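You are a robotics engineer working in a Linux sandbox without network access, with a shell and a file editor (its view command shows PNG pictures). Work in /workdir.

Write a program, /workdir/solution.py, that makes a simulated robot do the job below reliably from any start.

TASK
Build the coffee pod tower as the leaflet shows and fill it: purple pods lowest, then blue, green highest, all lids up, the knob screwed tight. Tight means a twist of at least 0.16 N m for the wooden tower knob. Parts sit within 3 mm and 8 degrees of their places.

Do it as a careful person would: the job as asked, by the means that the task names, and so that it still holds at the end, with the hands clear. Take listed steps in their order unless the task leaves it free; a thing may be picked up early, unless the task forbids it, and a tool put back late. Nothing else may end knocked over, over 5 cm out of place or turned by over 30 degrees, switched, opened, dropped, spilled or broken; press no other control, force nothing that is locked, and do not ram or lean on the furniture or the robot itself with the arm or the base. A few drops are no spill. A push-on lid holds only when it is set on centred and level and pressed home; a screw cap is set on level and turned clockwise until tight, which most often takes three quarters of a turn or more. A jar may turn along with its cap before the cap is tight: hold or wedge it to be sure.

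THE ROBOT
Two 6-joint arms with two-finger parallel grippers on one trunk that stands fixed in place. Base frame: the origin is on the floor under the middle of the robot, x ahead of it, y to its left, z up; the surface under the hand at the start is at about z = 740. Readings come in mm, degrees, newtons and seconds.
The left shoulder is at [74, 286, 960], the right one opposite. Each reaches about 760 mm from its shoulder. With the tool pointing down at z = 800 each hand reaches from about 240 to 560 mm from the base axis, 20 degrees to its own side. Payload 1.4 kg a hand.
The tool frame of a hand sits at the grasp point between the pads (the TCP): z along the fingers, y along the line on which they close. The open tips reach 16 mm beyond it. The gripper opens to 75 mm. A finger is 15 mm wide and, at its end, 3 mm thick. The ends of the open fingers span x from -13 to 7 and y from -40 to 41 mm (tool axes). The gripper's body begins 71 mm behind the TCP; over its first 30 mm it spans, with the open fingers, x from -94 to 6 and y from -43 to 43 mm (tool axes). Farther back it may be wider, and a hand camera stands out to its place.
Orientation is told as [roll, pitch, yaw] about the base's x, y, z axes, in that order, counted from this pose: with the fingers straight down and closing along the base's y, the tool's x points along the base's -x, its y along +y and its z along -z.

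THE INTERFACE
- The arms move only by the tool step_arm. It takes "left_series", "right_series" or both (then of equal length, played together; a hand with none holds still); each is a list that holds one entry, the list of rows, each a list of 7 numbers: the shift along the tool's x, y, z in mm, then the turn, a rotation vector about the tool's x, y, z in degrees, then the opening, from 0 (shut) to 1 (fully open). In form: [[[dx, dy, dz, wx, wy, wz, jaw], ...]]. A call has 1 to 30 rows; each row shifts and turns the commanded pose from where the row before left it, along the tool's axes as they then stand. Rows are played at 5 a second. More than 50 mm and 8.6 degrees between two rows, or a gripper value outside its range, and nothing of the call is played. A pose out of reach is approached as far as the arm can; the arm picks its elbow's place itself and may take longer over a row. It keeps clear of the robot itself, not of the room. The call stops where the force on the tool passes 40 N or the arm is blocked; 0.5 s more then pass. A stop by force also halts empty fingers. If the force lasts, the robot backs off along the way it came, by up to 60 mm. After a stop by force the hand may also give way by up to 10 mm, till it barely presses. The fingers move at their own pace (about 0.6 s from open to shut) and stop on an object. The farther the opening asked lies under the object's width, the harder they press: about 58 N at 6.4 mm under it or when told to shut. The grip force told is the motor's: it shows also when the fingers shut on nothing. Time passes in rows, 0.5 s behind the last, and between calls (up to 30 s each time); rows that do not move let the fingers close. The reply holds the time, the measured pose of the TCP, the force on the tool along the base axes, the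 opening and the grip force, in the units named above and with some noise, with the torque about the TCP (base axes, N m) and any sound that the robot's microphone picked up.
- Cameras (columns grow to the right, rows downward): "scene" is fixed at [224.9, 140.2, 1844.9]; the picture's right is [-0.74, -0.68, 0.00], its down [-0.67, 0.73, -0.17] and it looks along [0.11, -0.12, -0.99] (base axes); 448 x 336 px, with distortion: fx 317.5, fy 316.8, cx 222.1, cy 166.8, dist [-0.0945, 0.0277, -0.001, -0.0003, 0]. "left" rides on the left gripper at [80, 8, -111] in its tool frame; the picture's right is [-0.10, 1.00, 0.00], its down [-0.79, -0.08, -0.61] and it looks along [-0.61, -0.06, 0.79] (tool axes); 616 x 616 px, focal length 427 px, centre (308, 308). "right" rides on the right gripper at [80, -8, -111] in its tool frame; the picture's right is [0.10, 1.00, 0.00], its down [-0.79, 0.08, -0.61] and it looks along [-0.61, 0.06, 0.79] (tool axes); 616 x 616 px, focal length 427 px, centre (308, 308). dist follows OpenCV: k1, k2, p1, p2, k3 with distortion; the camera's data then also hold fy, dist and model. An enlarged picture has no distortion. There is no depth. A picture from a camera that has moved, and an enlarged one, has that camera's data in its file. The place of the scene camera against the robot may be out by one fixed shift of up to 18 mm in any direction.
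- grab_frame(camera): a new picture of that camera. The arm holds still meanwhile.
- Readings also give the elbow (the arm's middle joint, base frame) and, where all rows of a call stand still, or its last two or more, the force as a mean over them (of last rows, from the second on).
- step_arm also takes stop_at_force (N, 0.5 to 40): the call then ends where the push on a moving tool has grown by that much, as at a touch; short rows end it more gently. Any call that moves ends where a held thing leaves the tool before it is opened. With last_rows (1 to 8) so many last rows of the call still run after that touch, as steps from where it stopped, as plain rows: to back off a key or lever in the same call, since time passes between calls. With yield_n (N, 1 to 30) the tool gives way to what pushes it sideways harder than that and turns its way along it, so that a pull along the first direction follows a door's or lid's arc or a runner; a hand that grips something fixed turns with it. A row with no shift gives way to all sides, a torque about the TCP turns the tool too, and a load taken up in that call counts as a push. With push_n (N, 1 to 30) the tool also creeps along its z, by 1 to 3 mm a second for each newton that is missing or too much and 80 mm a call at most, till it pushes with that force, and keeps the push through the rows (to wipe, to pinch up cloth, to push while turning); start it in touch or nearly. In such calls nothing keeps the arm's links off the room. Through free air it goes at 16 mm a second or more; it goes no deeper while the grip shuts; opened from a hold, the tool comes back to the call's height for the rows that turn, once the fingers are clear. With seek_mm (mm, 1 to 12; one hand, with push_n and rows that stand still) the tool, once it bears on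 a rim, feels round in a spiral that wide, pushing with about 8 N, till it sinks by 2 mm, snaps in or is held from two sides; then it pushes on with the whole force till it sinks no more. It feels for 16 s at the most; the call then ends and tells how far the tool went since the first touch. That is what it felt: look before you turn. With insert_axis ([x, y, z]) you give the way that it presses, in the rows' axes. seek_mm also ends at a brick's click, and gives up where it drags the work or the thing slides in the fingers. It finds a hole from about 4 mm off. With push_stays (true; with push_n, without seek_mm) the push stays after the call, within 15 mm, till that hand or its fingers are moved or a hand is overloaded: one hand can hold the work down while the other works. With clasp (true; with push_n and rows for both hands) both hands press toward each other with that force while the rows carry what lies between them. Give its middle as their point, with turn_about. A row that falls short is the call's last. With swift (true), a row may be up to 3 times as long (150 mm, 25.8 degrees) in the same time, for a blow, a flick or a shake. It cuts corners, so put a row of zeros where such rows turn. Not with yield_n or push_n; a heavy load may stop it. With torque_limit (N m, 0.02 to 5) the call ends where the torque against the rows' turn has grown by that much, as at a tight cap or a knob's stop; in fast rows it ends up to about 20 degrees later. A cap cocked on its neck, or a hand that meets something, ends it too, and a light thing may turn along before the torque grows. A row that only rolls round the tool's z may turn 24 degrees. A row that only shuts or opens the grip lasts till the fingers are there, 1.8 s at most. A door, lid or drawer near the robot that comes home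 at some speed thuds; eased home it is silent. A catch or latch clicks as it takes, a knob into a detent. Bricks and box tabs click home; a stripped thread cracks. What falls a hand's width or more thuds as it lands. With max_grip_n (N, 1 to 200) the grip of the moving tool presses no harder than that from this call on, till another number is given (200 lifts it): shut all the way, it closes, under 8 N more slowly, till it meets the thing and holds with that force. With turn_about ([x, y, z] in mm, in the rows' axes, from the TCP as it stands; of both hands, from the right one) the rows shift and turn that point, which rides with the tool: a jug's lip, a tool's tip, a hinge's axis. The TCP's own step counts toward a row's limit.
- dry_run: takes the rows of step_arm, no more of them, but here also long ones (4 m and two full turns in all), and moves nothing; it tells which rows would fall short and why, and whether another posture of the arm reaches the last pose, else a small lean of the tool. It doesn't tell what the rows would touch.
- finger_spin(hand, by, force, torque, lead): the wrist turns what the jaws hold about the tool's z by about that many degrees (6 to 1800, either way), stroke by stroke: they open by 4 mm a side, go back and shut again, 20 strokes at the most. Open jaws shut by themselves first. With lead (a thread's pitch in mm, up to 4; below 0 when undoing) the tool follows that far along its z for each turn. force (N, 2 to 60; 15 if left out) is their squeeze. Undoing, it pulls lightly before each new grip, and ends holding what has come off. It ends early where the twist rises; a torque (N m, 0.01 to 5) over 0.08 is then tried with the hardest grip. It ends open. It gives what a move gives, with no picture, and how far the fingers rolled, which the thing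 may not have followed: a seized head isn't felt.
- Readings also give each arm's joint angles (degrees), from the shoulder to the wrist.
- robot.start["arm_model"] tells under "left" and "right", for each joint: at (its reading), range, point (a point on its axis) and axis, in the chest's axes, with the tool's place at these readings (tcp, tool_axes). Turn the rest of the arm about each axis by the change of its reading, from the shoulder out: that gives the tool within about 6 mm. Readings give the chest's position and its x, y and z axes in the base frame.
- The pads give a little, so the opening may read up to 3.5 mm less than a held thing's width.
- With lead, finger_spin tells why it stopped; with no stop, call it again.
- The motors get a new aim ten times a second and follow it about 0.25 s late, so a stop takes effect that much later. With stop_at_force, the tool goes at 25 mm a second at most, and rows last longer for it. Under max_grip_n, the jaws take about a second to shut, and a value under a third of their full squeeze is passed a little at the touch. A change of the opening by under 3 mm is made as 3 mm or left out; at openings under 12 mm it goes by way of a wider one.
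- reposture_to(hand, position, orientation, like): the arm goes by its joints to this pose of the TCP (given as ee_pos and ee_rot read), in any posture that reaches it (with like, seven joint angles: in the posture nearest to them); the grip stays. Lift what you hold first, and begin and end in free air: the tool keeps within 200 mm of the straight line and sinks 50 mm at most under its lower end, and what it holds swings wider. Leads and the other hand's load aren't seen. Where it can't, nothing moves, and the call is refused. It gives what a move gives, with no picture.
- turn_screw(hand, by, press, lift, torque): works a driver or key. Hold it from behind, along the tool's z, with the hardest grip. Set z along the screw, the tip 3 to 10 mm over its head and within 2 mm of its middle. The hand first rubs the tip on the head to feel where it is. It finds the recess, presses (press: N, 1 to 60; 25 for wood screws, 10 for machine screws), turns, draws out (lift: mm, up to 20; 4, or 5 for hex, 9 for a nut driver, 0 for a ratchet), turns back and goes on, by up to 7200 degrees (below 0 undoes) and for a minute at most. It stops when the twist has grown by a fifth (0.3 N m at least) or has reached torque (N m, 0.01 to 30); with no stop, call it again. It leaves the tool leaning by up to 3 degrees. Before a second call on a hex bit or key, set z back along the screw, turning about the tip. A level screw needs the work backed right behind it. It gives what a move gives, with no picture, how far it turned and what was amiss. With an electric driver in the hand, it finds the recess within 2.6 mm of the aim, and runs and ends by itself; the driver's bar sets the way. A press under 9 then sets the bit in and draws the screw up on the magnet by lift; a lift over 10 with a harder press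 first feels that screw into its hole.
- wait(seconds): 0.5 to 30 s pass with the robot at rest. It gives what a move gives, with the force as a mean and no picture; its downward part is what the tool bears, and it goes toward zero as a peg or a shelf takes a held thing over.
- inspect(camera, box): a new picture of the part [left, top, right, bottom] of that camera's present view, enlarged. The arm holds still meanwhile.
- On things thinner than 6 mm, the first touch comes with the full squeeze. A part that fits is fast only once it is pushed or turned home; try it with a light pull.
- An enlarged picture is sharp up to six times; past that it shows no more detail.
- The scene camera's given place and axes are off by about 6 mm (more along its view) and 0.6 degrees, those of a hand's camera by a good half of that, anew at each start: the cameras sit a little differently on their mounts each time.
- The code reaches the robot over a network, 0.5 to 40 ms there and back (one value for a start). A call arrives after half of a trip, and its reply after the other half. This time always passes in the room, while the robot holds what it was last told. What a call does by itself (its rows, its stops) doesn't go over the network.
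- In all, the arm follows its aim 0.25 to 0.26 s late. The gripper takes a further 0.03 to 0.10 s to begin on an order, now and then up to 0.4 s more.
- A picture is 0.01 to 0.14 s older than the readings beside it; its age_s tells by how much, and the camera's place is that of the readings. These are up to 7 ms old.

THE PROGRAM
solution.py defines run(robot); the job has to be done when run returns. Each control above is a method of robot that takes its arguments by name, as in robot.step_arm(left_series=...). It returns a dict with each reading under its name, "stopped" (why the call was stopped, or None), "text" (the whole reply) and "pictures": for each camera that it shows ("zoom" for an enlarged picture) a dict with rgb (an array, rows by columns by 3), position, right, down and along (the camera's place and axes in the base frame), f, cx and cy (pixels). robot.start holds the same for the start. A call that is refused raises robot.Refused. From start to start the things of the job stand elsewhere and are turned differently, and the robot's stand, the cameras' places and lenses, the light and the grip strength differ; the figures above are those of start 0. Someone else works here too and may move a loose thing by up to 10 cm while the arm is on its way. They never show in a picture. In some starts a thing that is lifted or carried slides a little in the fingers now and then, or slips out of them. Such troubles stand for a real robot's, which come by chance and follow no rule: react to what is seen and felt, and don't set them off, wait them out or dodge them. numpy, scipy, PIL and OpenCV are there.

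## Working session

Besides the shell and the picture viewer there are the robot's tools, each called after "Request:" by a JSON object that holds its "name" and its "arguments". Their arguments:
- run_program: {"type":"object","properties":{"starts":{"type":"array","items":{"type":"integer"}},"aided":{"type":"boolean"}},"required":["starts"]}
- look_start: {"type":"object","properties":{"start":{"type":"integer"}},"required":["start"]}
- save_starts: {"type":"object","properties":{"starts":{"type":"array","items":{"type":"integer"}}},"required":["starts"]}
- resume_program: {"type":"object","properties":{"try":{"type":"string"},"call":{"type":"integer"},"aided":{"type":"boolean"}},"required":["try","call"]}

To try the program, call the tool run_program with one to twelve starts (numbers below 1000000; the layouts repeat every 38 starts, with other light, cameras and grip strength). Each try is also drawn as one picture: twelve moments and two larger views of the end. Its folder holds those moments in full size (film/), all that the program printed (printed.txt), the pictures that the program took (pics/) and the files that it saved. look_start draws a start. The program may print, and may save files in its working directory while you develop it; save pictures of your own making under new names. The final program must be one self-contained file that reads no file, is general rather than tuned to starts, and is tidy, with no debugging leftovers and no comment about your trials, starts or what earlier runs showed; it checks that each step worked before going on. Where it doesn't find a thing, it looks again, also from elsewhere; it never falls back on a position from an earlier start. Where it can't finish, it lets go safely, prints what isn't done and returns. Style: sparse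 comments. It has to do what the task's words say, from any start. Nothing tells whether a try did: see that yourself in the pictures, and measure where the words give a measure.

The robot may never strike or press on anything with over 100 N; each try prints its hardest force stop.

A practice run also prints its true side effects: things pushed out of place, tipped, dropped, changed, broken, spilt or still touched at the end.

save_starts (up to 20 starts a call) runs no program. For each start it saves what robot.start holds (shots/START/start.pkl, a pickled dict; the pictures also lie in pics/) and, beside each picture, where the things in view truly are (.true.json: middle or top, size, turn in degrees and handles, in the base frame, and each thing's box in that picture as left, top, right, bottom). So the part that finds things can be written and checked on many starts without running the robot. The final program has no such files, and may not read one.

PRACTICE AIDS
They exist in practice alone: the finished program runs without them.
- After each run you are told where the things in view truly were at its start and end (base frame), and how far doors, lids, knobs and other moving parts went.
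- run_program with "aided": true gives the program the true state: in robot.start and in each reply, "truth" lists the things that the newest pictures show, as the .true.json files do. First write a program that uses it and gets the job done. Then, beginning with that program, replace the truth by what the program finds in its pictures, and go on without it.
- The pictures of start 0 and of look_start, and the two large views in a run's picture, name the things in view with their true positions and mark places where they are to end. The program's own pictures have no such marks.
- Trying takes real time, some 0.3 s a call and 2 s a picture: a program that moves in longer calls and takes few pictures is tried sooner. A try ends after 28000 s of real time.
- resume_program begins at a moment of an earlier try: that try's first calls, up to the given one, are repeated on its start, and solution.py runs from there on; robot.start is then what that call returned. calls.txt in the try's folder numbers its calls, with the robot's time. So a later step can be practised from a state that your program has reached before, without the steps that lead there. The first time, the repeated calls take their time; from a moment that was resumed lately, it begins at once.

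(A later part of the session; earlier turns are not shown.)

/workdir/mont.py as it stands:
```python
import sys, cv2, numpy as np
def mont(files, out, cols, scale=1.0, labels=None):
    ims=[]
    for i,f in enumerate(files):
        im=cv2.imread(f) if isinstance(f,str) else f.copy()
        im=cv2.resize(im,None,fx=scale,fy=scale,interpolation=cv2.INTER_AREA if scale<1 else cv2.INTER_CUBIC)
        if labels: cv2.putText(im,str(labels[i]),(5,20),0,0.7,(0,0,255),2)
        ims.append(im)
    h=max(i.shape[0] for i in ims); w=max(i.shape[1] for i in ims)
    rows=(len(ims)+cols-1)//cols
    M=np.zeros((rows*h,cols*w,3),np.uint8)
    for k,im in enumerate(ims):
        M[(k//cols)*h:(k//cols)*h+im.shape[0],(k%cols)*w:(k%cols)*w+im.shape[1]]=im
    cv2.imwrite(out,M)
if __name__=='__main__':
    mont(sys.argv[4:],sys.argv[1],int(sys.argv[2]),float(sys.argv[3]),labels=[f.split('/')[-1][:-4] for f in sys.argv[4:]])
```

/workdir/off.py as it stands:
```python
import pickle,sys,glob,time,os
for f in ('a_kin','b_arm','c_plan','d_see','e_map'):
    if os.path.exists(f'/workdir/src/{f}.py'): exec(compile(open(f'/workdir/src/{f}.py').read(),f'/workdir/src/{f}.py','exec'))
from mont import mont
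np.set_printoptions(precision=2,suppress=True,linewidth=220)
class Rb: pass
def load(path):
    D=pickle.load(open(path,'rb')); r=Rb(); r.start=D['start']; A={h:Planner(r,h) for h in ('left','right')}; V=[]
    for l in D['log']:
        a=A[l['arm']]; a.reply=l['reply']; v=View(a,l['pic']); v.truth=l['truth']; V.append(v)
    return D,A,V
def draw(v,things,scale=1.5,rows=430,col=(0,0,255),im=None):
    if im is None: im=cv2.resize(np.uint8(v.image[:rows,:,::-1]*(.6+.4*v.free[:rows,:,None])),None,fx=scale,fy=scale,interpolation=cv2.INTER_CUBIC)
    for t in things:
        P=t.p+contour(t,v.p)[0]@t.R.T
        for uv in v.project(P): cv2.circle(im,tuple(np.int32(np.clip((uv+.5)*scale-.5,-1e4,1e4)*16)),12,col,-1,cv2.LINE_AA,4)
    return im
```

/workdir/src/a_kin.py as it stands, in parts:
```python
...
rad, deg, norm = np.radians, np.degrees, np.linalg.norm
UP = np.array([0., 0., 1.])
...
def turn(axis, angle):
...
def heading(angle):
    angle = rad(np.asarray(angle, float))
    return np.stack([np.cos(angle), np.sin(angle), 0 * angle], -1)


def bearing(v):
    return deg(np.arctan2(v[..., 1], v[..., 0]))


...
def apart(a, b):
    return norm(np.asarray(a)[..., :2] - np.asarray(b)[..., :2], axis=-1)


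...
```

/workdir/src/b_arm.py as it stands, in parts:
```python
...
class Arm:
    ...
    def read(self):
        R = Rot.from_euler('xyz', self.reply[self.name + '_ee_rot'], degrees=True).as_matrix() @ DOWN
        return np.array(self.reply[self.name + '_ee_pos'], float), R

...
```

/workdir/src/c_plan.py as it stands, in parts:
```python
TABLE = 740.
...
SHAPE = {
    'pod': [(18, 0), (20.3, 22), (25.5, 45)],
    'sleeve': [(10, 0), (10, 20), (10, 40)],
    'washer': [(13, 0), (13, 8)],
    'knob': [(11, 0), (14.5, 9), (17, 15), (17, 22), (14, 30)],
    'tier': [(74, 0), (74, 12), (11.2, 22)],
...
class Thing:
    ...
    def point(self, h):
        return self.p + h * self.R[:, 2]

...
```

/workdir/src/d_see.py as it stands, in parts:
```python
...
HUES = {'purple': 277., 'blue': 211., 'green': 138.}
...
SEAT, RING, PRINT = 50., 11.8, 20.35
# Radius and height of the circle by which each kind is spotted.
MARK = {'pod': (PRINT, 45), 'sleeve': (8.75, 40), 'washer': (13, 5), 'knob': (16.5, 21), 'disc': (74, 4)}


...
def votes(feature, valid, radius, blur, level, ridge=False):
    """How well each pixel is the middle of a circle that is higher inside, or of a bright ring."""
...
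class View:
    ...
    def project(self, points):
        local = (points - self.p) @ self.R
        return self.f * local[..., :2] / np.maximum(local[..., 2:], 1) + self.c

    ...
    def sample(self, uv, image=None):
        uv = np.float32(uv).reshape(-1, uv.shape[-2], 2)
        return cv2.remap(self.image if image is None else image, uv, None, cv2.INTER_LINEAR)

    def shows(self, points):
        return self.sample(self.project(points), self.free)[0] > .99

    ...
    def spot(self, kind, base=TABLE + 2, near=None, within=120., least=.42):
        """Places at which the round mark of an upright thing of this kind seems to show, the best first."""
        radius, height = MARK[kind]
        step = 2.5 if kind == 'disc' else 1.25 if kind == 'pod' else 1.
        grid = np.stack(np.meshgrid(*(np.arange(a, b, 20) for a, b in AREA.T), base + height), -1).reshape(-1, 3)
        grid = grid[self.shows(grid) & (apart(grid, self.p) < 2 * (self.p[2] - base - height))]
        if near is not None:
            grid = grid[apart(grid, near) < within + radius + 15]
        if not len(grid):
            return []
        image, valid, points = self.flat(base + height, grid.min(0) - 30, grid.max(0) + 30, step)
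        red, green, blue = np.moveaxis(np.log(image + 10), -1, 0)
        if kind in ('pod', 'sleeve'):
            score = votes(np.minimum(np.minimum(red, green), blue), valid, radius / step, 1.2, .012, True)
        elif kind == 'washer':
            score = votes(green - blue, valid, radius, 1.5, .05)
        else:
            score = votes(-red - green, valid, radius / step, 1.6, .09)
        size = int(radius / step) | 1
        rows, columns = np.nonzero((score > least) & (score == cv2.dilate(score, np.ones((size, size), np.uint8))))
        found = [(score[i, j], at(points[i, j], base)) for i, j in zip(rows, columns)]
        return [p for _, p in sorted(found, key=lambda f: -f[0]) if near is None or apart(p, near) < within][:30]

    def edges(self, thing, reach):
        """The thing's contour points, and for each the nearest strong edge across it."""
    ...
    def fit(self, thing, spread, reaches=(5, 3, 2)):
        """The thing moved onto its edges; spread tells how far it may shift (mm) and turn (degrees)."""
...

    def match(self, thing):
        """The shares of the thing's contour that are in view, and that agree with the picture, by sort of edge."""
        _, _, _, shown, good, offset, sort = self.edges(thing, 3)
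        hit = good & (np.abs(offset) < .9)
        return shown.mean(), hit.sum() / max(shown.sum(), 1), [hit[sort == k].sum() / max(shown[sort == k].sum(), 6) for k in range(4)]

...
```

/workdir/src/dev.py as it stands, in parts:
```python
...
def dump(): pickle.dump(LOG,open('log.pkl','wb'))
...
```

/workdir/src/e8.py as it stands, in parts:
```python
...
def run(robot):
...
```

Request:
{"name": "resume_program", "arguments": {"try": "019_start0", "call": 532, "aided": true}}

```text
start 0: the program ran to its end; ended at 795 s after 108 calls; force stops 0; side effects: none; picture: runs/020_start0/film.png
truly, at the start (base frame, mm): pod tower foot middle [554.0, 43.0, 851.0], turned -107.0 degrees; black tier middle [561.0, 408.0, 755.0], turned -90.0 degrees; purple pod middle [350.0, -12.0, 762.0], turned -76.0 degrees; purple pod middle [436.0, -188.0, 766.0], turned -20.0 degrees; purple pod middle [436.0, -346.0, 766.0], turned 50.0 degrees; purple pod middle [615.0, -291.0, 766.0], turned 49.0 degrees; chrome sleeve middle [593.0, -137.0, 764.0], turned -90.0 degrees; black tier middle [561.0, 236.0, 755.0], turned -90.0 degrees; blue pod middle [357.0, -267.0, 766.0], turned -65.0 degrees; blue pod middle [366.0, 75.0, 762.0], turned 19.0 degrees; blue pod middle [515.0, -188.0, 766.0], turned 75.0 degrees; blue pod middle [515.0, -346.0, 766.0], turned 145.0 degrees; chrome sleeve middle [426.0, -418.0, 760.0], turned -28.0 degrees; black tier middle [389.0, 236.0, 755.0], turned -90.0 degrees; green pod middle [357.0, -188.0, 766.0], turned -40.0 degrees; green pod middle [332.0, -349.0, 766.0], turned -147.0 degrees
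truly, at the end (base frame, mm): black tier middle [355.0, 56.0, 891.0], turned -107.0 degrees; purple pod middle [422.0, 447.0, 766.0], turned 33.0 degrees; purple pod middle [436.0, -188.0, 766.0], turned -20.0 degrees; purple pod middle [436.0, -346.0, 766.0], turned 50.0 degrees; purple pod middle [615.0, -291.0, 766.0], turned 49.0 degrees; blue pod middle [357.0, -267.0, 766.0], turned -65.0 degrees; blue pod middle [432.0, 380.0, 766.0], turned 68.0 degrees; blue pod middle [515.0, -188.0, 766.0], turned 75.0 degrees; blue pod middle [515.0, -346.0, 766.0], turned 145.0 degrees; green pod middle [357.0, -188.0, 766.0], turned -40.0 degrees; green pod middle [332.0, -349.0, 766.0], turned -147.0 degrees; green pod middle [436.0, -267.0, 766.0], turned 100.0 degrees; green pod middle [458.0, -107.0, 766.0], turned 30.0 degrees; chrome sleeve middle [356.0, 56.0, 922.0], turned 7.0 degrees; brass collar middle [356.0, 56.0, 946.0], turned 73.0 degrees; wooden tower knob middle [356.0, 56.0, 966.0], turned -16.0 degrees
 33.7 58.1 None []
grip2 t 712.8 p [356.1  57.5 973.1] err [-0.2  1.3  1.9] [ 0.  -0.2 -0.1] F [ 0.3  0.1 -0.4] T [0.13, 0.1, 0.03] open 33.7 57.5 None []
    30 [0.09, -0.06, 0.08] [-0.  -0.2  0.5] None
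    0 [-0.02, -0.04, 0.03] [-0.  -0.2  0.6] None
    -30 [0.01, 0.0, 0.08] [-0.1 -0.3  0.6] None
    -60 [-0.06, 0.11, 0.05] [-0.4 -0.3  0.7] None
end t 721.4 p [355.7  56.6 972.9] err [0.5 1.8 2.7] [-0.4 -0.3  0.7] F [ 2.9 -1.7  2. ] T [-0.06, 0.11, 0.05] open 33.7 58.2 None []
grip3 t 731.5 p [355.4  56.7 971.9] err [-0.9  0.5  1. ] [ 0.1 -0.1 -0.1] F [-1.6  1.4 -0.2] T [-0.09, -0.01, -0.04] open 33.7 57.9 None []
    30 [0.15, 0.11, 0.1] [-0.   0.   0.6] None
    0 [0.03, -0.08, 0.07] [0.1 0.1 0.8] None
    -30 [0.18, -0.28, 0.11] [-0.   0.   0.9] None
    -60 [0.02, -0.03, 0.0] [-0.1 -0.2  0.9] None
end t 740.3 p [355.7  56.4 971.4] err [0.5 1.6 1.5] [-0.1 -0.2  0.9] F [-0.3  1.2 -0.6] T [0.02, -0.03, 0.0] open 33.7 57.7 None []
grip4 t 751.1 p [355.7  57.3 971.6] err [-0.6  1.1  1. ] [0.1 0.1 0.1] F [-0.3 -0.1  0. ] T [0.01, -0.03, 0.01] open 33.7 58.5 None []
    30 [0.02, -0.01, 0.01] [0.1 0.  1.1] None
    0 [0.21, -0.18, 0.04] [0.1 0.  1.1] None
    -30 [0.0, -0.23, 0.06] [ 0.2 -0.1  1.1] None
    -60 [-0.06, 0.0, 0.04] [ 0.2 -0.4  0.7] None
end t 759.7 p [355.4  56.4 971.3] err [0.1 1.5 1.7] [ 0.2 -0.4  0.7] F [ 2.6 -1.9  0.3] T [-0.06, 0.0, 0.04] open 33.7 58.5 None []
grip5 t 770.4 p [356.4  57.2 969.9] err [ 0.1  1.  -0.3] [ 0.  -0.2  0.1] F [-0.2 -0.4  0.4] T [-0.02, -0.03, -0.03] open 33.7 57.5 None []
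    30 [0.14, 0.05, 0.07] [-0.1 -0.2  0.8] None
    0 [0.03, 0.06, 0.03] [-0.1 -0.3  1. ] None
    -30 [0.05, -0.09, -0.01] [-0.2 -0.2  0.9] None
    -60 [0.08, -0.03, 0.16] [-0.1 -0.2  1.7] None
end t 779.0 p [355.8  56.  969.6] err [0.6 1.1 0.4] [-0.1 -0.2  1.7] F [-0.5 -1.1 -0.2] T [0.08, -0.03, 0.16] open 33.7 57.8 None []
grip6 t 788.9 p [356.1  57.5 970.6] err [-0.2  1.3  0.7] [ 0.1 -0.1  0. ] F [-2.7  1.4 -0.2] T [-0.31, -0.2, -0.1] open 33.7 58.1 None []
    30 [-0.22, 0.05, -0.16] [0. 0. 0.] stopped in row 8 (left hand): the torque grew by the amount asked; the commanded pose is now the measured one
end t 792.5 p [355.3  56.5 970.4] err [0. 0. 0.] [0. 0. 0.] F [-0.5  1.6  0.9] T [-0.22, 0.05, -0.16] open 33.3 58.0 stopped in row 8 (left hand): the torque grew by the amount asked; the commanded pose is now the measured one ['stopped in row 8 (left hand): the torque grew by the amount asked; the commanded pose is now the measured one']
```

```bash
cd /workdir && cut -c1-200 runs/020_start0/printed.txt
```

```text
grip0 t 672.1 p [356.1  57.8 971.6] err [-0.2  1.6 -0.3] [ 0.  -0.1 -0.1] F [ 1.5 -0.1 -0.5] T [0.03, -0.02, 0.04] open 33.7 59.0 None []
    30 [0.16, 0.07, 0.05] [-0.  -0.1  0.8] None
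    0 [0.03, -0.03, 0.07] [0.  0.  0.4] None
    -30 [-0.05, -0.06, 0.07] [ 0.  -0.1  0.7] None
    -60 [0.04, -0.03, 0.08] [-0.  -0.2  0.5] None
end t 680.9 p [356.4  57.5 971.3] err [1.2 2.6 0.4] [-0.  -0.2  0.5] F [ 0.8 -1.6 -0.3] T [0.04, -0.03, 0.08] open 33.7 58.1 None []
grip1 t 692.3 p [356.1  56.9 970.9] err [-0.2  0.8 -0.6] [0.3 0.3 0.2] F [-0.5 -0.4 -0.4] T [-0.03, 0.01, -0.03] open 33.7 58.1 None []
    30 [0.38, 0.12, 0.04] [0.4 0.3 0.9] None
    0 [0.02, -0.04, 0.1] [0.5 0.  0.9] None
    -30 [-0.04, -0.39, 0.08] [0.6 0.  1. ] None
    -60 [-0.12, -0.5, 0.09] [ 0.5 -0.3  0.7] None
end t 700.9 p [356.   56.3 970.3] err [ 0.7  1.4 -0.2] [ 0.5 -0.3  0.7] F [-2.1  0.1  0.5] T [-0.12, -0.5, 0.09] open 33.7 58.1 None []
grip2 t 712.8 p [356.1  57.5 973.1] err [-0.2  1.3  1.9] [ 0.  -0.2 -0.1] F [ 0.3  0.1 -0.4] T [0.13, 0.1, 0.03] open 33.7 57.5 None []
    30 [0.09, -0.06, 0.08] [-0.  -0.2  0.5] None
    0 [-0.02, -0.04, 0.03] [-0.  -0.2  0.6] None
    -30 [0.01, 0.0, 0.08] [-0.1 -0.3  0.6] None
    -60 [-0.06, 0.11, 0.05] [-0.4 -0.3  0.7] None
end t 721.4 p [355.7  56.6 972.9] err [0.5 1.8 2.7] [-0.4 -0.3  0.7] F [ 2.9 -1.7  2. ] T [-0.06, 0.11, 0.05] open 33.7 58.2 None []
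grip3 t 731.5 p [355.4  56.7 971.9] err [-0.9  0.5  1. ] [ 0.1 -0.1 -0.1] F [-1.6  1.4 -0.2] T [-0.09, -0.01, -0.04] open 33.7 57.9 None []
    30 [0.15, 0.11, 0.1] [-0.   0.   0.6] None
    0 [0.03, -0.08, 0.07] [0.1 0.1 0.8] None
    -30 [0.18, -0.28, 0.11] [-0.   0.   0.9] None
    -60 [0.02, -0.03, 0.0] [-0.1 -0.2  0.9] None
end t 740.3 p [355.7  56.4 971.4] err [0.5 1.6 1.5] [-0.1 -0.2  0.9] F [-0.3  1.2 -0.6] T [0.02, -0.03, 0.0] open 33.7 57.7 None []
grip4 t 751.1 p [355.7  57.3 971.6] err [-0.6  1.1  1. ] [0.1 0.1 0.1] F [-0.3 -0.1  0. ] T [0.01, -0.03, 0.01] open 33.7 58.5 None []
    30 [0.02, -0.01, 0.01] [0.1 0.  1.1] None
    0 [0.21, -0.18, 0.04] [0.1 0.  1.1] None
    -30 [0.0, -0.23, 0.06] [ 0.2 -0.1  1.1] None
    -60 [-0.06, 0.0, 0.04] [ 0.2 -0.4  0.7] None
end t 759.7 p [355.4  56.4 971.3] err [0.1 1.5 1.7] [ 0.2 -0.4  0.7] F [ 2.6 -1.9  0.3] T [-0.06, 0.0, 0.04] open 33.7 58.5 None []
grip5 t 770.4 p [356.4  57.2 969.9] err [ 0.1  1.  -0.3] [ 0.  -0.2  0.1] F [-0.2 -0.4  0.4] T [-0.02, -0.03, -0.03] open 33.7 57.5 None []
    30 [0.14, 0.05, 0.07] [-0.1 -0.2  0.8] None
    0 [0.03, 0.06, 0.03] [-0.1 -0.3  1. ] None
    -30 [0.05, -0.09, -0.01] [-0.2 -0.2  0.9] None
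    -60 [0.08, -0.03, 0.16] [-0.1 -0.2  1.7] None
end t 779.0 p [355.8  56.  969.6] err [0.6 1.1 0.4] [-0.1 -0.2  1.7] F [-0.5 -1.1 -0.2] T [0.08, -0.03, 0.16] open 33.7 57.8 None []
grip6 t 788.9 p [356.1  57.5 970.6] err [-0.2  1.3  0.7] [ 0.1 -0.1  0. ] F [-2.7  1.4 -0.2] T [-0.31, -0.2, -0.1] open 33.7 58.1 None []
    30 [-0.22, 0.05, -0.16] [0. 0. 0.] stopped in row 8 (left hand): the torque grew by the amount asked; the commanded pose is now the measured one
end t 792.5 p [355.3  56.5 970.4] err [0. 0. 0.] [0. 0. 0.] F [-0.5  1.6  0.9] T [-0.22, 0.05, -0.16] open 33.3 58.0 stopped in row 8 (left hand): the torque grew by the amount asked; the commanded po
```

```bash
cd /workdir && cat > t.py <<'E'
from off import *
import colorsys
# statistics of true / false candidates
rows=[]
def hsv(c):
    h,s,v=colorsys.rgb_to_hsv(*(np.array(c,float)/255)); return h*360,s,v
for s in (1,2,3,4,5,6):
    D,A,V=load(f'runs/015_start{s}/log.pkl')
    for i,v in enumerate(V):
        if i%2: continue
        for kind in ('pod','sleeve','washer','knob'):
            for p in v.spot(kind)[:14]:
                t=v.fit(Thing(kind,p),(5,5,12,4,4,.01))
                seen,share,parts=v.match(t)
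                tint={'pod':((17,18,23),45),'sleeve':((8.75,),40),'washer':((7,9,11),8),'knob':((4,8,12),30)}[kind]
                uv=v.project(t.point(t.height))
                rows.append((s,i,kind,seen,share,parts,hsv(v.tint(t,*tint)),uv,t.p[2],deg(np.arccos(t.R[2,2])),cv2.getRectSubPix(v.image,(64,64),(float(uv[0]),float(uv[1])))))
pickle.dump(rows,open('cand.pkl','wb')); print(len(rows))
E
time OMP_NUM_THREADS=1 python t.py; cat > t2.py <<'E'
import pickle,cv2,numpy as np,sys
rows=pickle.load(open('cand.pkl','rb'))
out=[]
for kind,key in (('pod',lambda r:r[5][3]),('sleeve',lambda r:(r[5][0]+r[5][1]+r[5][2])/3),('washer',lambda r:r[4]),('knob',lambda r:r[4])):
    R=sorted([r for r in rows if r[2]==kind],key=lambda r:-key(r)); print(kind,len(R))
    n={'pod':96,'sleeve':72,'washer':24,'knob':48}[kind]
    lo={'pod':150,'sleeve':20,'washer':0,'knob':0}[kind]; st={'pod':3,'sleeve':2,'washer':1,'knob':1}[kind]
    for r in R[lo::st][:n]:
        im=np.zeros((96,64,3),np.uint8); im[:64]=np.uint8(r[-1][...,::-1])
        cv2.putText(im,f'{key(r):.2f} {r[3]:.1f}',(0,76),0,.35,(255,255,255)); cv2.putText(im,f'{r[6][0]:.0f} {r[6][1]:.2f}',(0,90),0,.35,(255,255,255)); out.append(im)
    while len(out)%24: out.append(np.zeros((96,64,3),np.uint8))
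cv2.imwrite('view/m.png',np.vstack([np.hstack(out[i:i+24]) for i in range(0,len(out),24)]))
E
python t2.py
```

```text
2637
pod 840
sleeve 840
washer 237
knob 720
real	2m53.104s
user	2m39.060s
sys	0m8.209s
```

View /workdir/view/m.png

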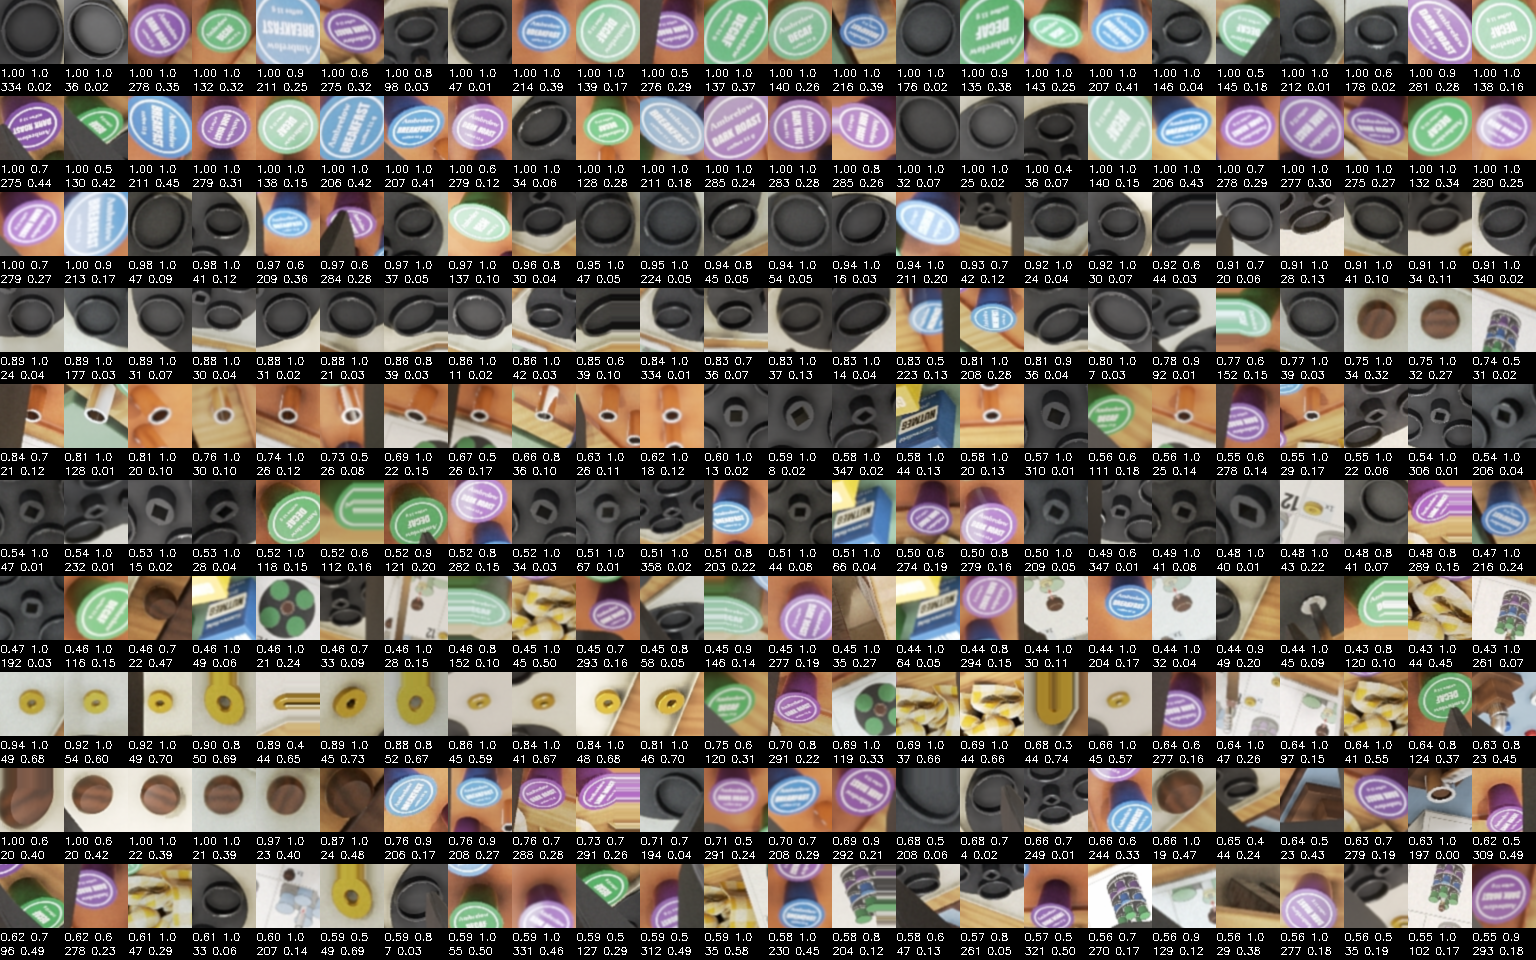

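```bash
cd /workdir && python - <<'E'
s=open('src/d_see.py').read()
s=s.replace("""'knob': (16.5, 21), 'disc': (74, 4)}
""","""'knob': (16.5, 21), 'disc': (74, 4), 'ring': (21.3, RING)}
# Circles on which a kind's colour is read, and its range of hue, saturation and value.
PAINT = {
    'pod': ((17, 18, 23), 45, (100, .07, .3), (310, 1, 1)),
    'sleeve': ((8.75,), 40, (0, 0, .45), (360, .42, 1)),
    'washer': ((7, 9, 11), 8, (32, .35, .25), (66, 1, 1)),
    'knob': ((4, 8, 12), 30, (4, .17, .12), (34, .8, .72)),
    'tier': ((28, 40, 52, 64), 3, (0, 0, 0), (360, .3, .62)),
    'foot': ((28, 40, 52, 64), 9, (0, 0, 0), (360, .3, .62)),
}
""")
s=s.replace("""        if kind in ('pod', 'sleeve'):
            score""","""        if kind in ('pod', 'sleeve', 'ring'):
            score""").replace("step = 2.5 if kind == 'disc' else 1.25 if kind == 'pod' else 1.","step = 2.5 if kind == 'disc' else 1.25 if radius > 15 else 1.")
s=s.replace("score = votes(green - blue, valid, radius, 1.5, .05)","score = votes(green - blue, valid, radius / step, 1.5, .05)")
s=s[:s.index("    def match(self")]
s+='''    def hue(self, thing):
        """The thing's hue in the picture, or None if its colour doesn't suit its kind."""
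        radii, height, low, high = PAINT[thing.kind]
        points = thing.p + np.concatenate([r * heading(np.arange(0, 360, 15)) + height * UP for r in radii]) @ thing.R.T
        colours = self.sample(self.project(points))[0][self.shows(points)]
        if len(colours) > 5:
            hsv = cv2.cvtColor(np.median(colours, 0)[None, None] / 255, cv2.COLOR_RGB2HSV)[0, 0]
            if (hsv >= low).all() and (hsv <= high).all():
                return hsv[0]

    def match(self, thing):
        """The share of the thing's contour that is in view, and how well that part agrees with the picture."""
        _, _, _, shown, good, offset, sort = self.edges(thing, 3)
        hit = good & (np.abs(offset) < .9)
        share = np.mean([hit[sort == k].sum() / max(shown[sort == k].sum(), 8) for k in np.unique(sort)])
        return shown.mean(), share * (self.hue(thing) is not None)

    def guesses(self, kind, base, near, within):
        if kind not in ('tier', 'foot'):
            return [Thing(kind, p) for p in self.spot(kind, base, near, within)]
        found = []
        for p in self.spot('disc', base, near, within):
            if self.hue(Thing(kind, p)) is not None:
                rings = [ring for ring in self.spot('ring', base, p, 58, .5) if apart(ring, p) > 42]
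                if kind == 'tier' and len(rings) > 1:
                    yaw = bearing(heading(4 * bearing(np.array(rings[:4]) - p)).sum(0)) / 4 - 45
                    found.append(Thing(kind, p, turn(2, rad(yaw))))
                elif kind == 'foot' and not rings:
                    found.append(Thing(kind, p))
        return found

    def find(self, kind, base=TABLE + 2, near=None, within=120.):
        """The upright things of this kind that clearly show."""
        spread = (3, 3, 2.5, .5, .5, 5) if self.arm.fitted else (6, 6, 12, 4, 4, 5)
        found = []
        for guess in self.guesses(kind, base, near, within):
            if self.hue(guess) is not None:
                thing = self.fit(guess, spread)
                seen, share = self.match(thing)
                if seen > .45 and share > .66 and all(apart(thing.p, other.p) > thing.radius for other in found):
                    if kind == 'pod':
                        thing.colour = min(HUES, key=lambda name: abs(HUES[name] - self.hue(thing)))
                    found.append(thing)
        return found
'''
open('src/d_see.py','w').write(s)
E
cat > t.py <<'E'
from off import *
import cProfile,pstats
D,A,V=load(f'runs/015_start2/log.pkl')
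ims=[]
def go():
  for v in V:
    T=[t for k in SHAPE for t in v.find(k)]
    print(v.arm.name,[(str(t),round(v.match(t)[1],2)) for t in T])
    ims.append(draw(v,T,1.))
cProfile.run('go()','prof'); pstats.Stats('prof').sort_stats('tottime').print_stats(12)
mont(ims,'view/m.png',5,.6)
E
OMP_NUM_THREADS=1 python t.py | cut -c1-330
```

```text
left [('blue pod', np.float64(0.82)), ('green pod', np.float64(0.83)), ('green pod', np.float64(0.74)), ('green pod', np.float64(0.88)), ('purple pod', np.float64(0.95)), ('blue pod', np.float64(0.84)), ('blue pod', np.float64(0.94))]
left [('blue pod', np.float64(0.82)), ('blue pod', np.float64(0.89)), ('green pod', np.float64(0.78)), ('green pod', np.float64(0.76)), ('purple pod', np.float64(0.88)), ('purple pod', np.float64(0.7))]
left [('green pod', np.float64(0.96)), ('blue pod', np.float64(0.91)), ('green pod', np.float64(0.81)), ('purple pod', np.float64(0.85)), ('blue pod', np.float64(0.9)), ('green pod', np.float64(0.72)), ('blue pod', np.float64(0.75)), ('purple pod', np.float64(0.72)), ('washer', np.float64(0.69))]
left [('purple pod', np.float64(0.82)), ('green pod', np.float64(0.78)), ('blue pod', np.float64(0.89)), ('green pod', np.float64(0.9)), ('purple pod', np.float64(0.7)), ('blue pod', np.float64(0.85)), ('blue pod', np.float64(0.87)), ('green pod', np.float64(0.82)), ('sleeve', np.float64(0.71)), ('sleeve', np.float64(0.66))]
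left [('green pod', np.float64(0.8)), ('purple pod', np.float64(0.91)), ('purple pod', np.float64(0.88))]
left [('purple pod', np.float64(0.94)), ('green pod', np.float64(0.82)), ('sleeve', np.float64(0.8)), ('washer', np.float64(0.89)), ('tier', np.float64(0.92)), ('tier', np.float64(0.87))]
left [('tier', np.float64(0.92))]
left [('washer', np.float64(0.94)), ('knob', np.float64(0.83)), ('tier', np.float64(0.96)), ('tier', np.float64(0.95)), ('tier', np.float64(0.89))]
left [('purple pod', np.float64(0.9)), ('tier', np.float64(0.92)), ('tier', np.float64(0.88)), ('tier', np.float64(0.91)), ('foot', np.float64(0.88))]
left [('washer', np.float64(0.88)), ('tier', np.float64(0.91))]
right [('green pod', np.float64(0.98)), ('blue pod', np.float64(0.94)), ('purple pod', np.float64(0.88)), ('green pod', np.float64(0.9)), ('green pod', np.float64(0.81)), ('blue pod', np.float64(0.89)), ('green pod', np.float64(0.86)), ('purple pod', np.float64(0.89)), ('sleeve', np.float64(0.9)), ('sleeve', np.float64(0.97)), (
right [('green pod', np.float64(0.9)), ('blue pod', np.float64(0.96)), ('purple pod', np.float64(0.84)), ('purple pod', np.float64(0.89)), ('green pod', np.float64(0.73)), ('blue pod', np.float64(0.85))]
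right [('green pod', np.float64(0.97)), ('green pod', np.float64(0.81)), ('purple pod', np.float64(0.86)), ('blue pod', np.float64(0.86)), ('blue pod', np.float64(0.79)), ('green pod', np.float64(0.88)), ('purple pod', np.float64(0.89)), ('purple pod', np.float64(0.82)), ('sleeve', np.float64(0.85)), ('tier', np.float64(0.88)), 
right [('blue pod', np.float64(0.95)), ('purple pod', np.float64(0.89)), ('green pod', np.float64(0.9)), ('green pod', np.float64(0.9)), ('purple pod', np.float64(0.88)), ('green pod', np.float64(0.77)), ('blue pod', np.float64(0.88)), ('blue pod', np.float64(0.82)), ('purple pod', np.float64(0.7)), ('purple pod', np.float64(1.0
right [('green pod', np.float64(0.9)), ('green pod', np.float64(0.91)), ('purple pod', np.float64(0.86)), ('blue pod', np.float64(0.86)), ('blue pod', np.float64(0.88)), ('blue pod', np.float64(0.88)), ('sleeve', np.float64(0.93))]
right [('green pod', np.float64(0.95)), ('green pod', np.float64(0.89)), ('blue pod', np.float64(0.84)), ('blue pod', np.float64(0.89)), ('purple pod', np.float64(0.79)), ('sleeve', np.float64(0.96)), ('sleeve', np.float64(0.83))]
right []
right [('green pod', np.float64(0.82)), ('purple pod', np.float64(0.8)), ('green pod', np.float64(0.68)), ('sleeve', np.float64(0.93))]
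right [('green pod', np.float64(0.94)), ('purple pod', np.float64(0.88)), ('blue pod', np.float64(0.81)), ('purple pod', np.float64(0.8)), ('sleeve', np.float64(0.95))]
right []
Fri Dec 25 18:24:07 2026    prof

         3468266 function calls in 76.522 seconds

   Ordered by: internal time
   List reduced from 196 to 12 due to restriction <12>

   ncalls  tottime  percall  cumtime  percall filename:lineno(function)
      180   28.102    0.156   29.532    0.164 /workdir/src/d_see.py:75(votes)
    22554   15.695    0.001   15.695    0.001 /workdir/src/d_see.py:120(project)
    14635    3.064    0.000    3.064    0.000 {remap}
    76760    2.879    0.000    2.879    0.000 {method 'reduce' of 'numpy.ufunc' objects}
     2779    1.950    0.001   12.202    0.004 /workdir/src/d_see.py:165(edges)
      665    1.857    0.003   15.297    0.023 /workdir/src/d_see.py:187(fit)
     6281    1.104    0.000    3.047    0.000 /workdir/src/a_kin.py:56(apart)
     2898    0.881    0.000    4.290    0.001 /workdir/src/d_see.py:35(outline)
      180    0.807    0.004   54.024    0.300 /workdir/src/d_see.py:142(spot)
```

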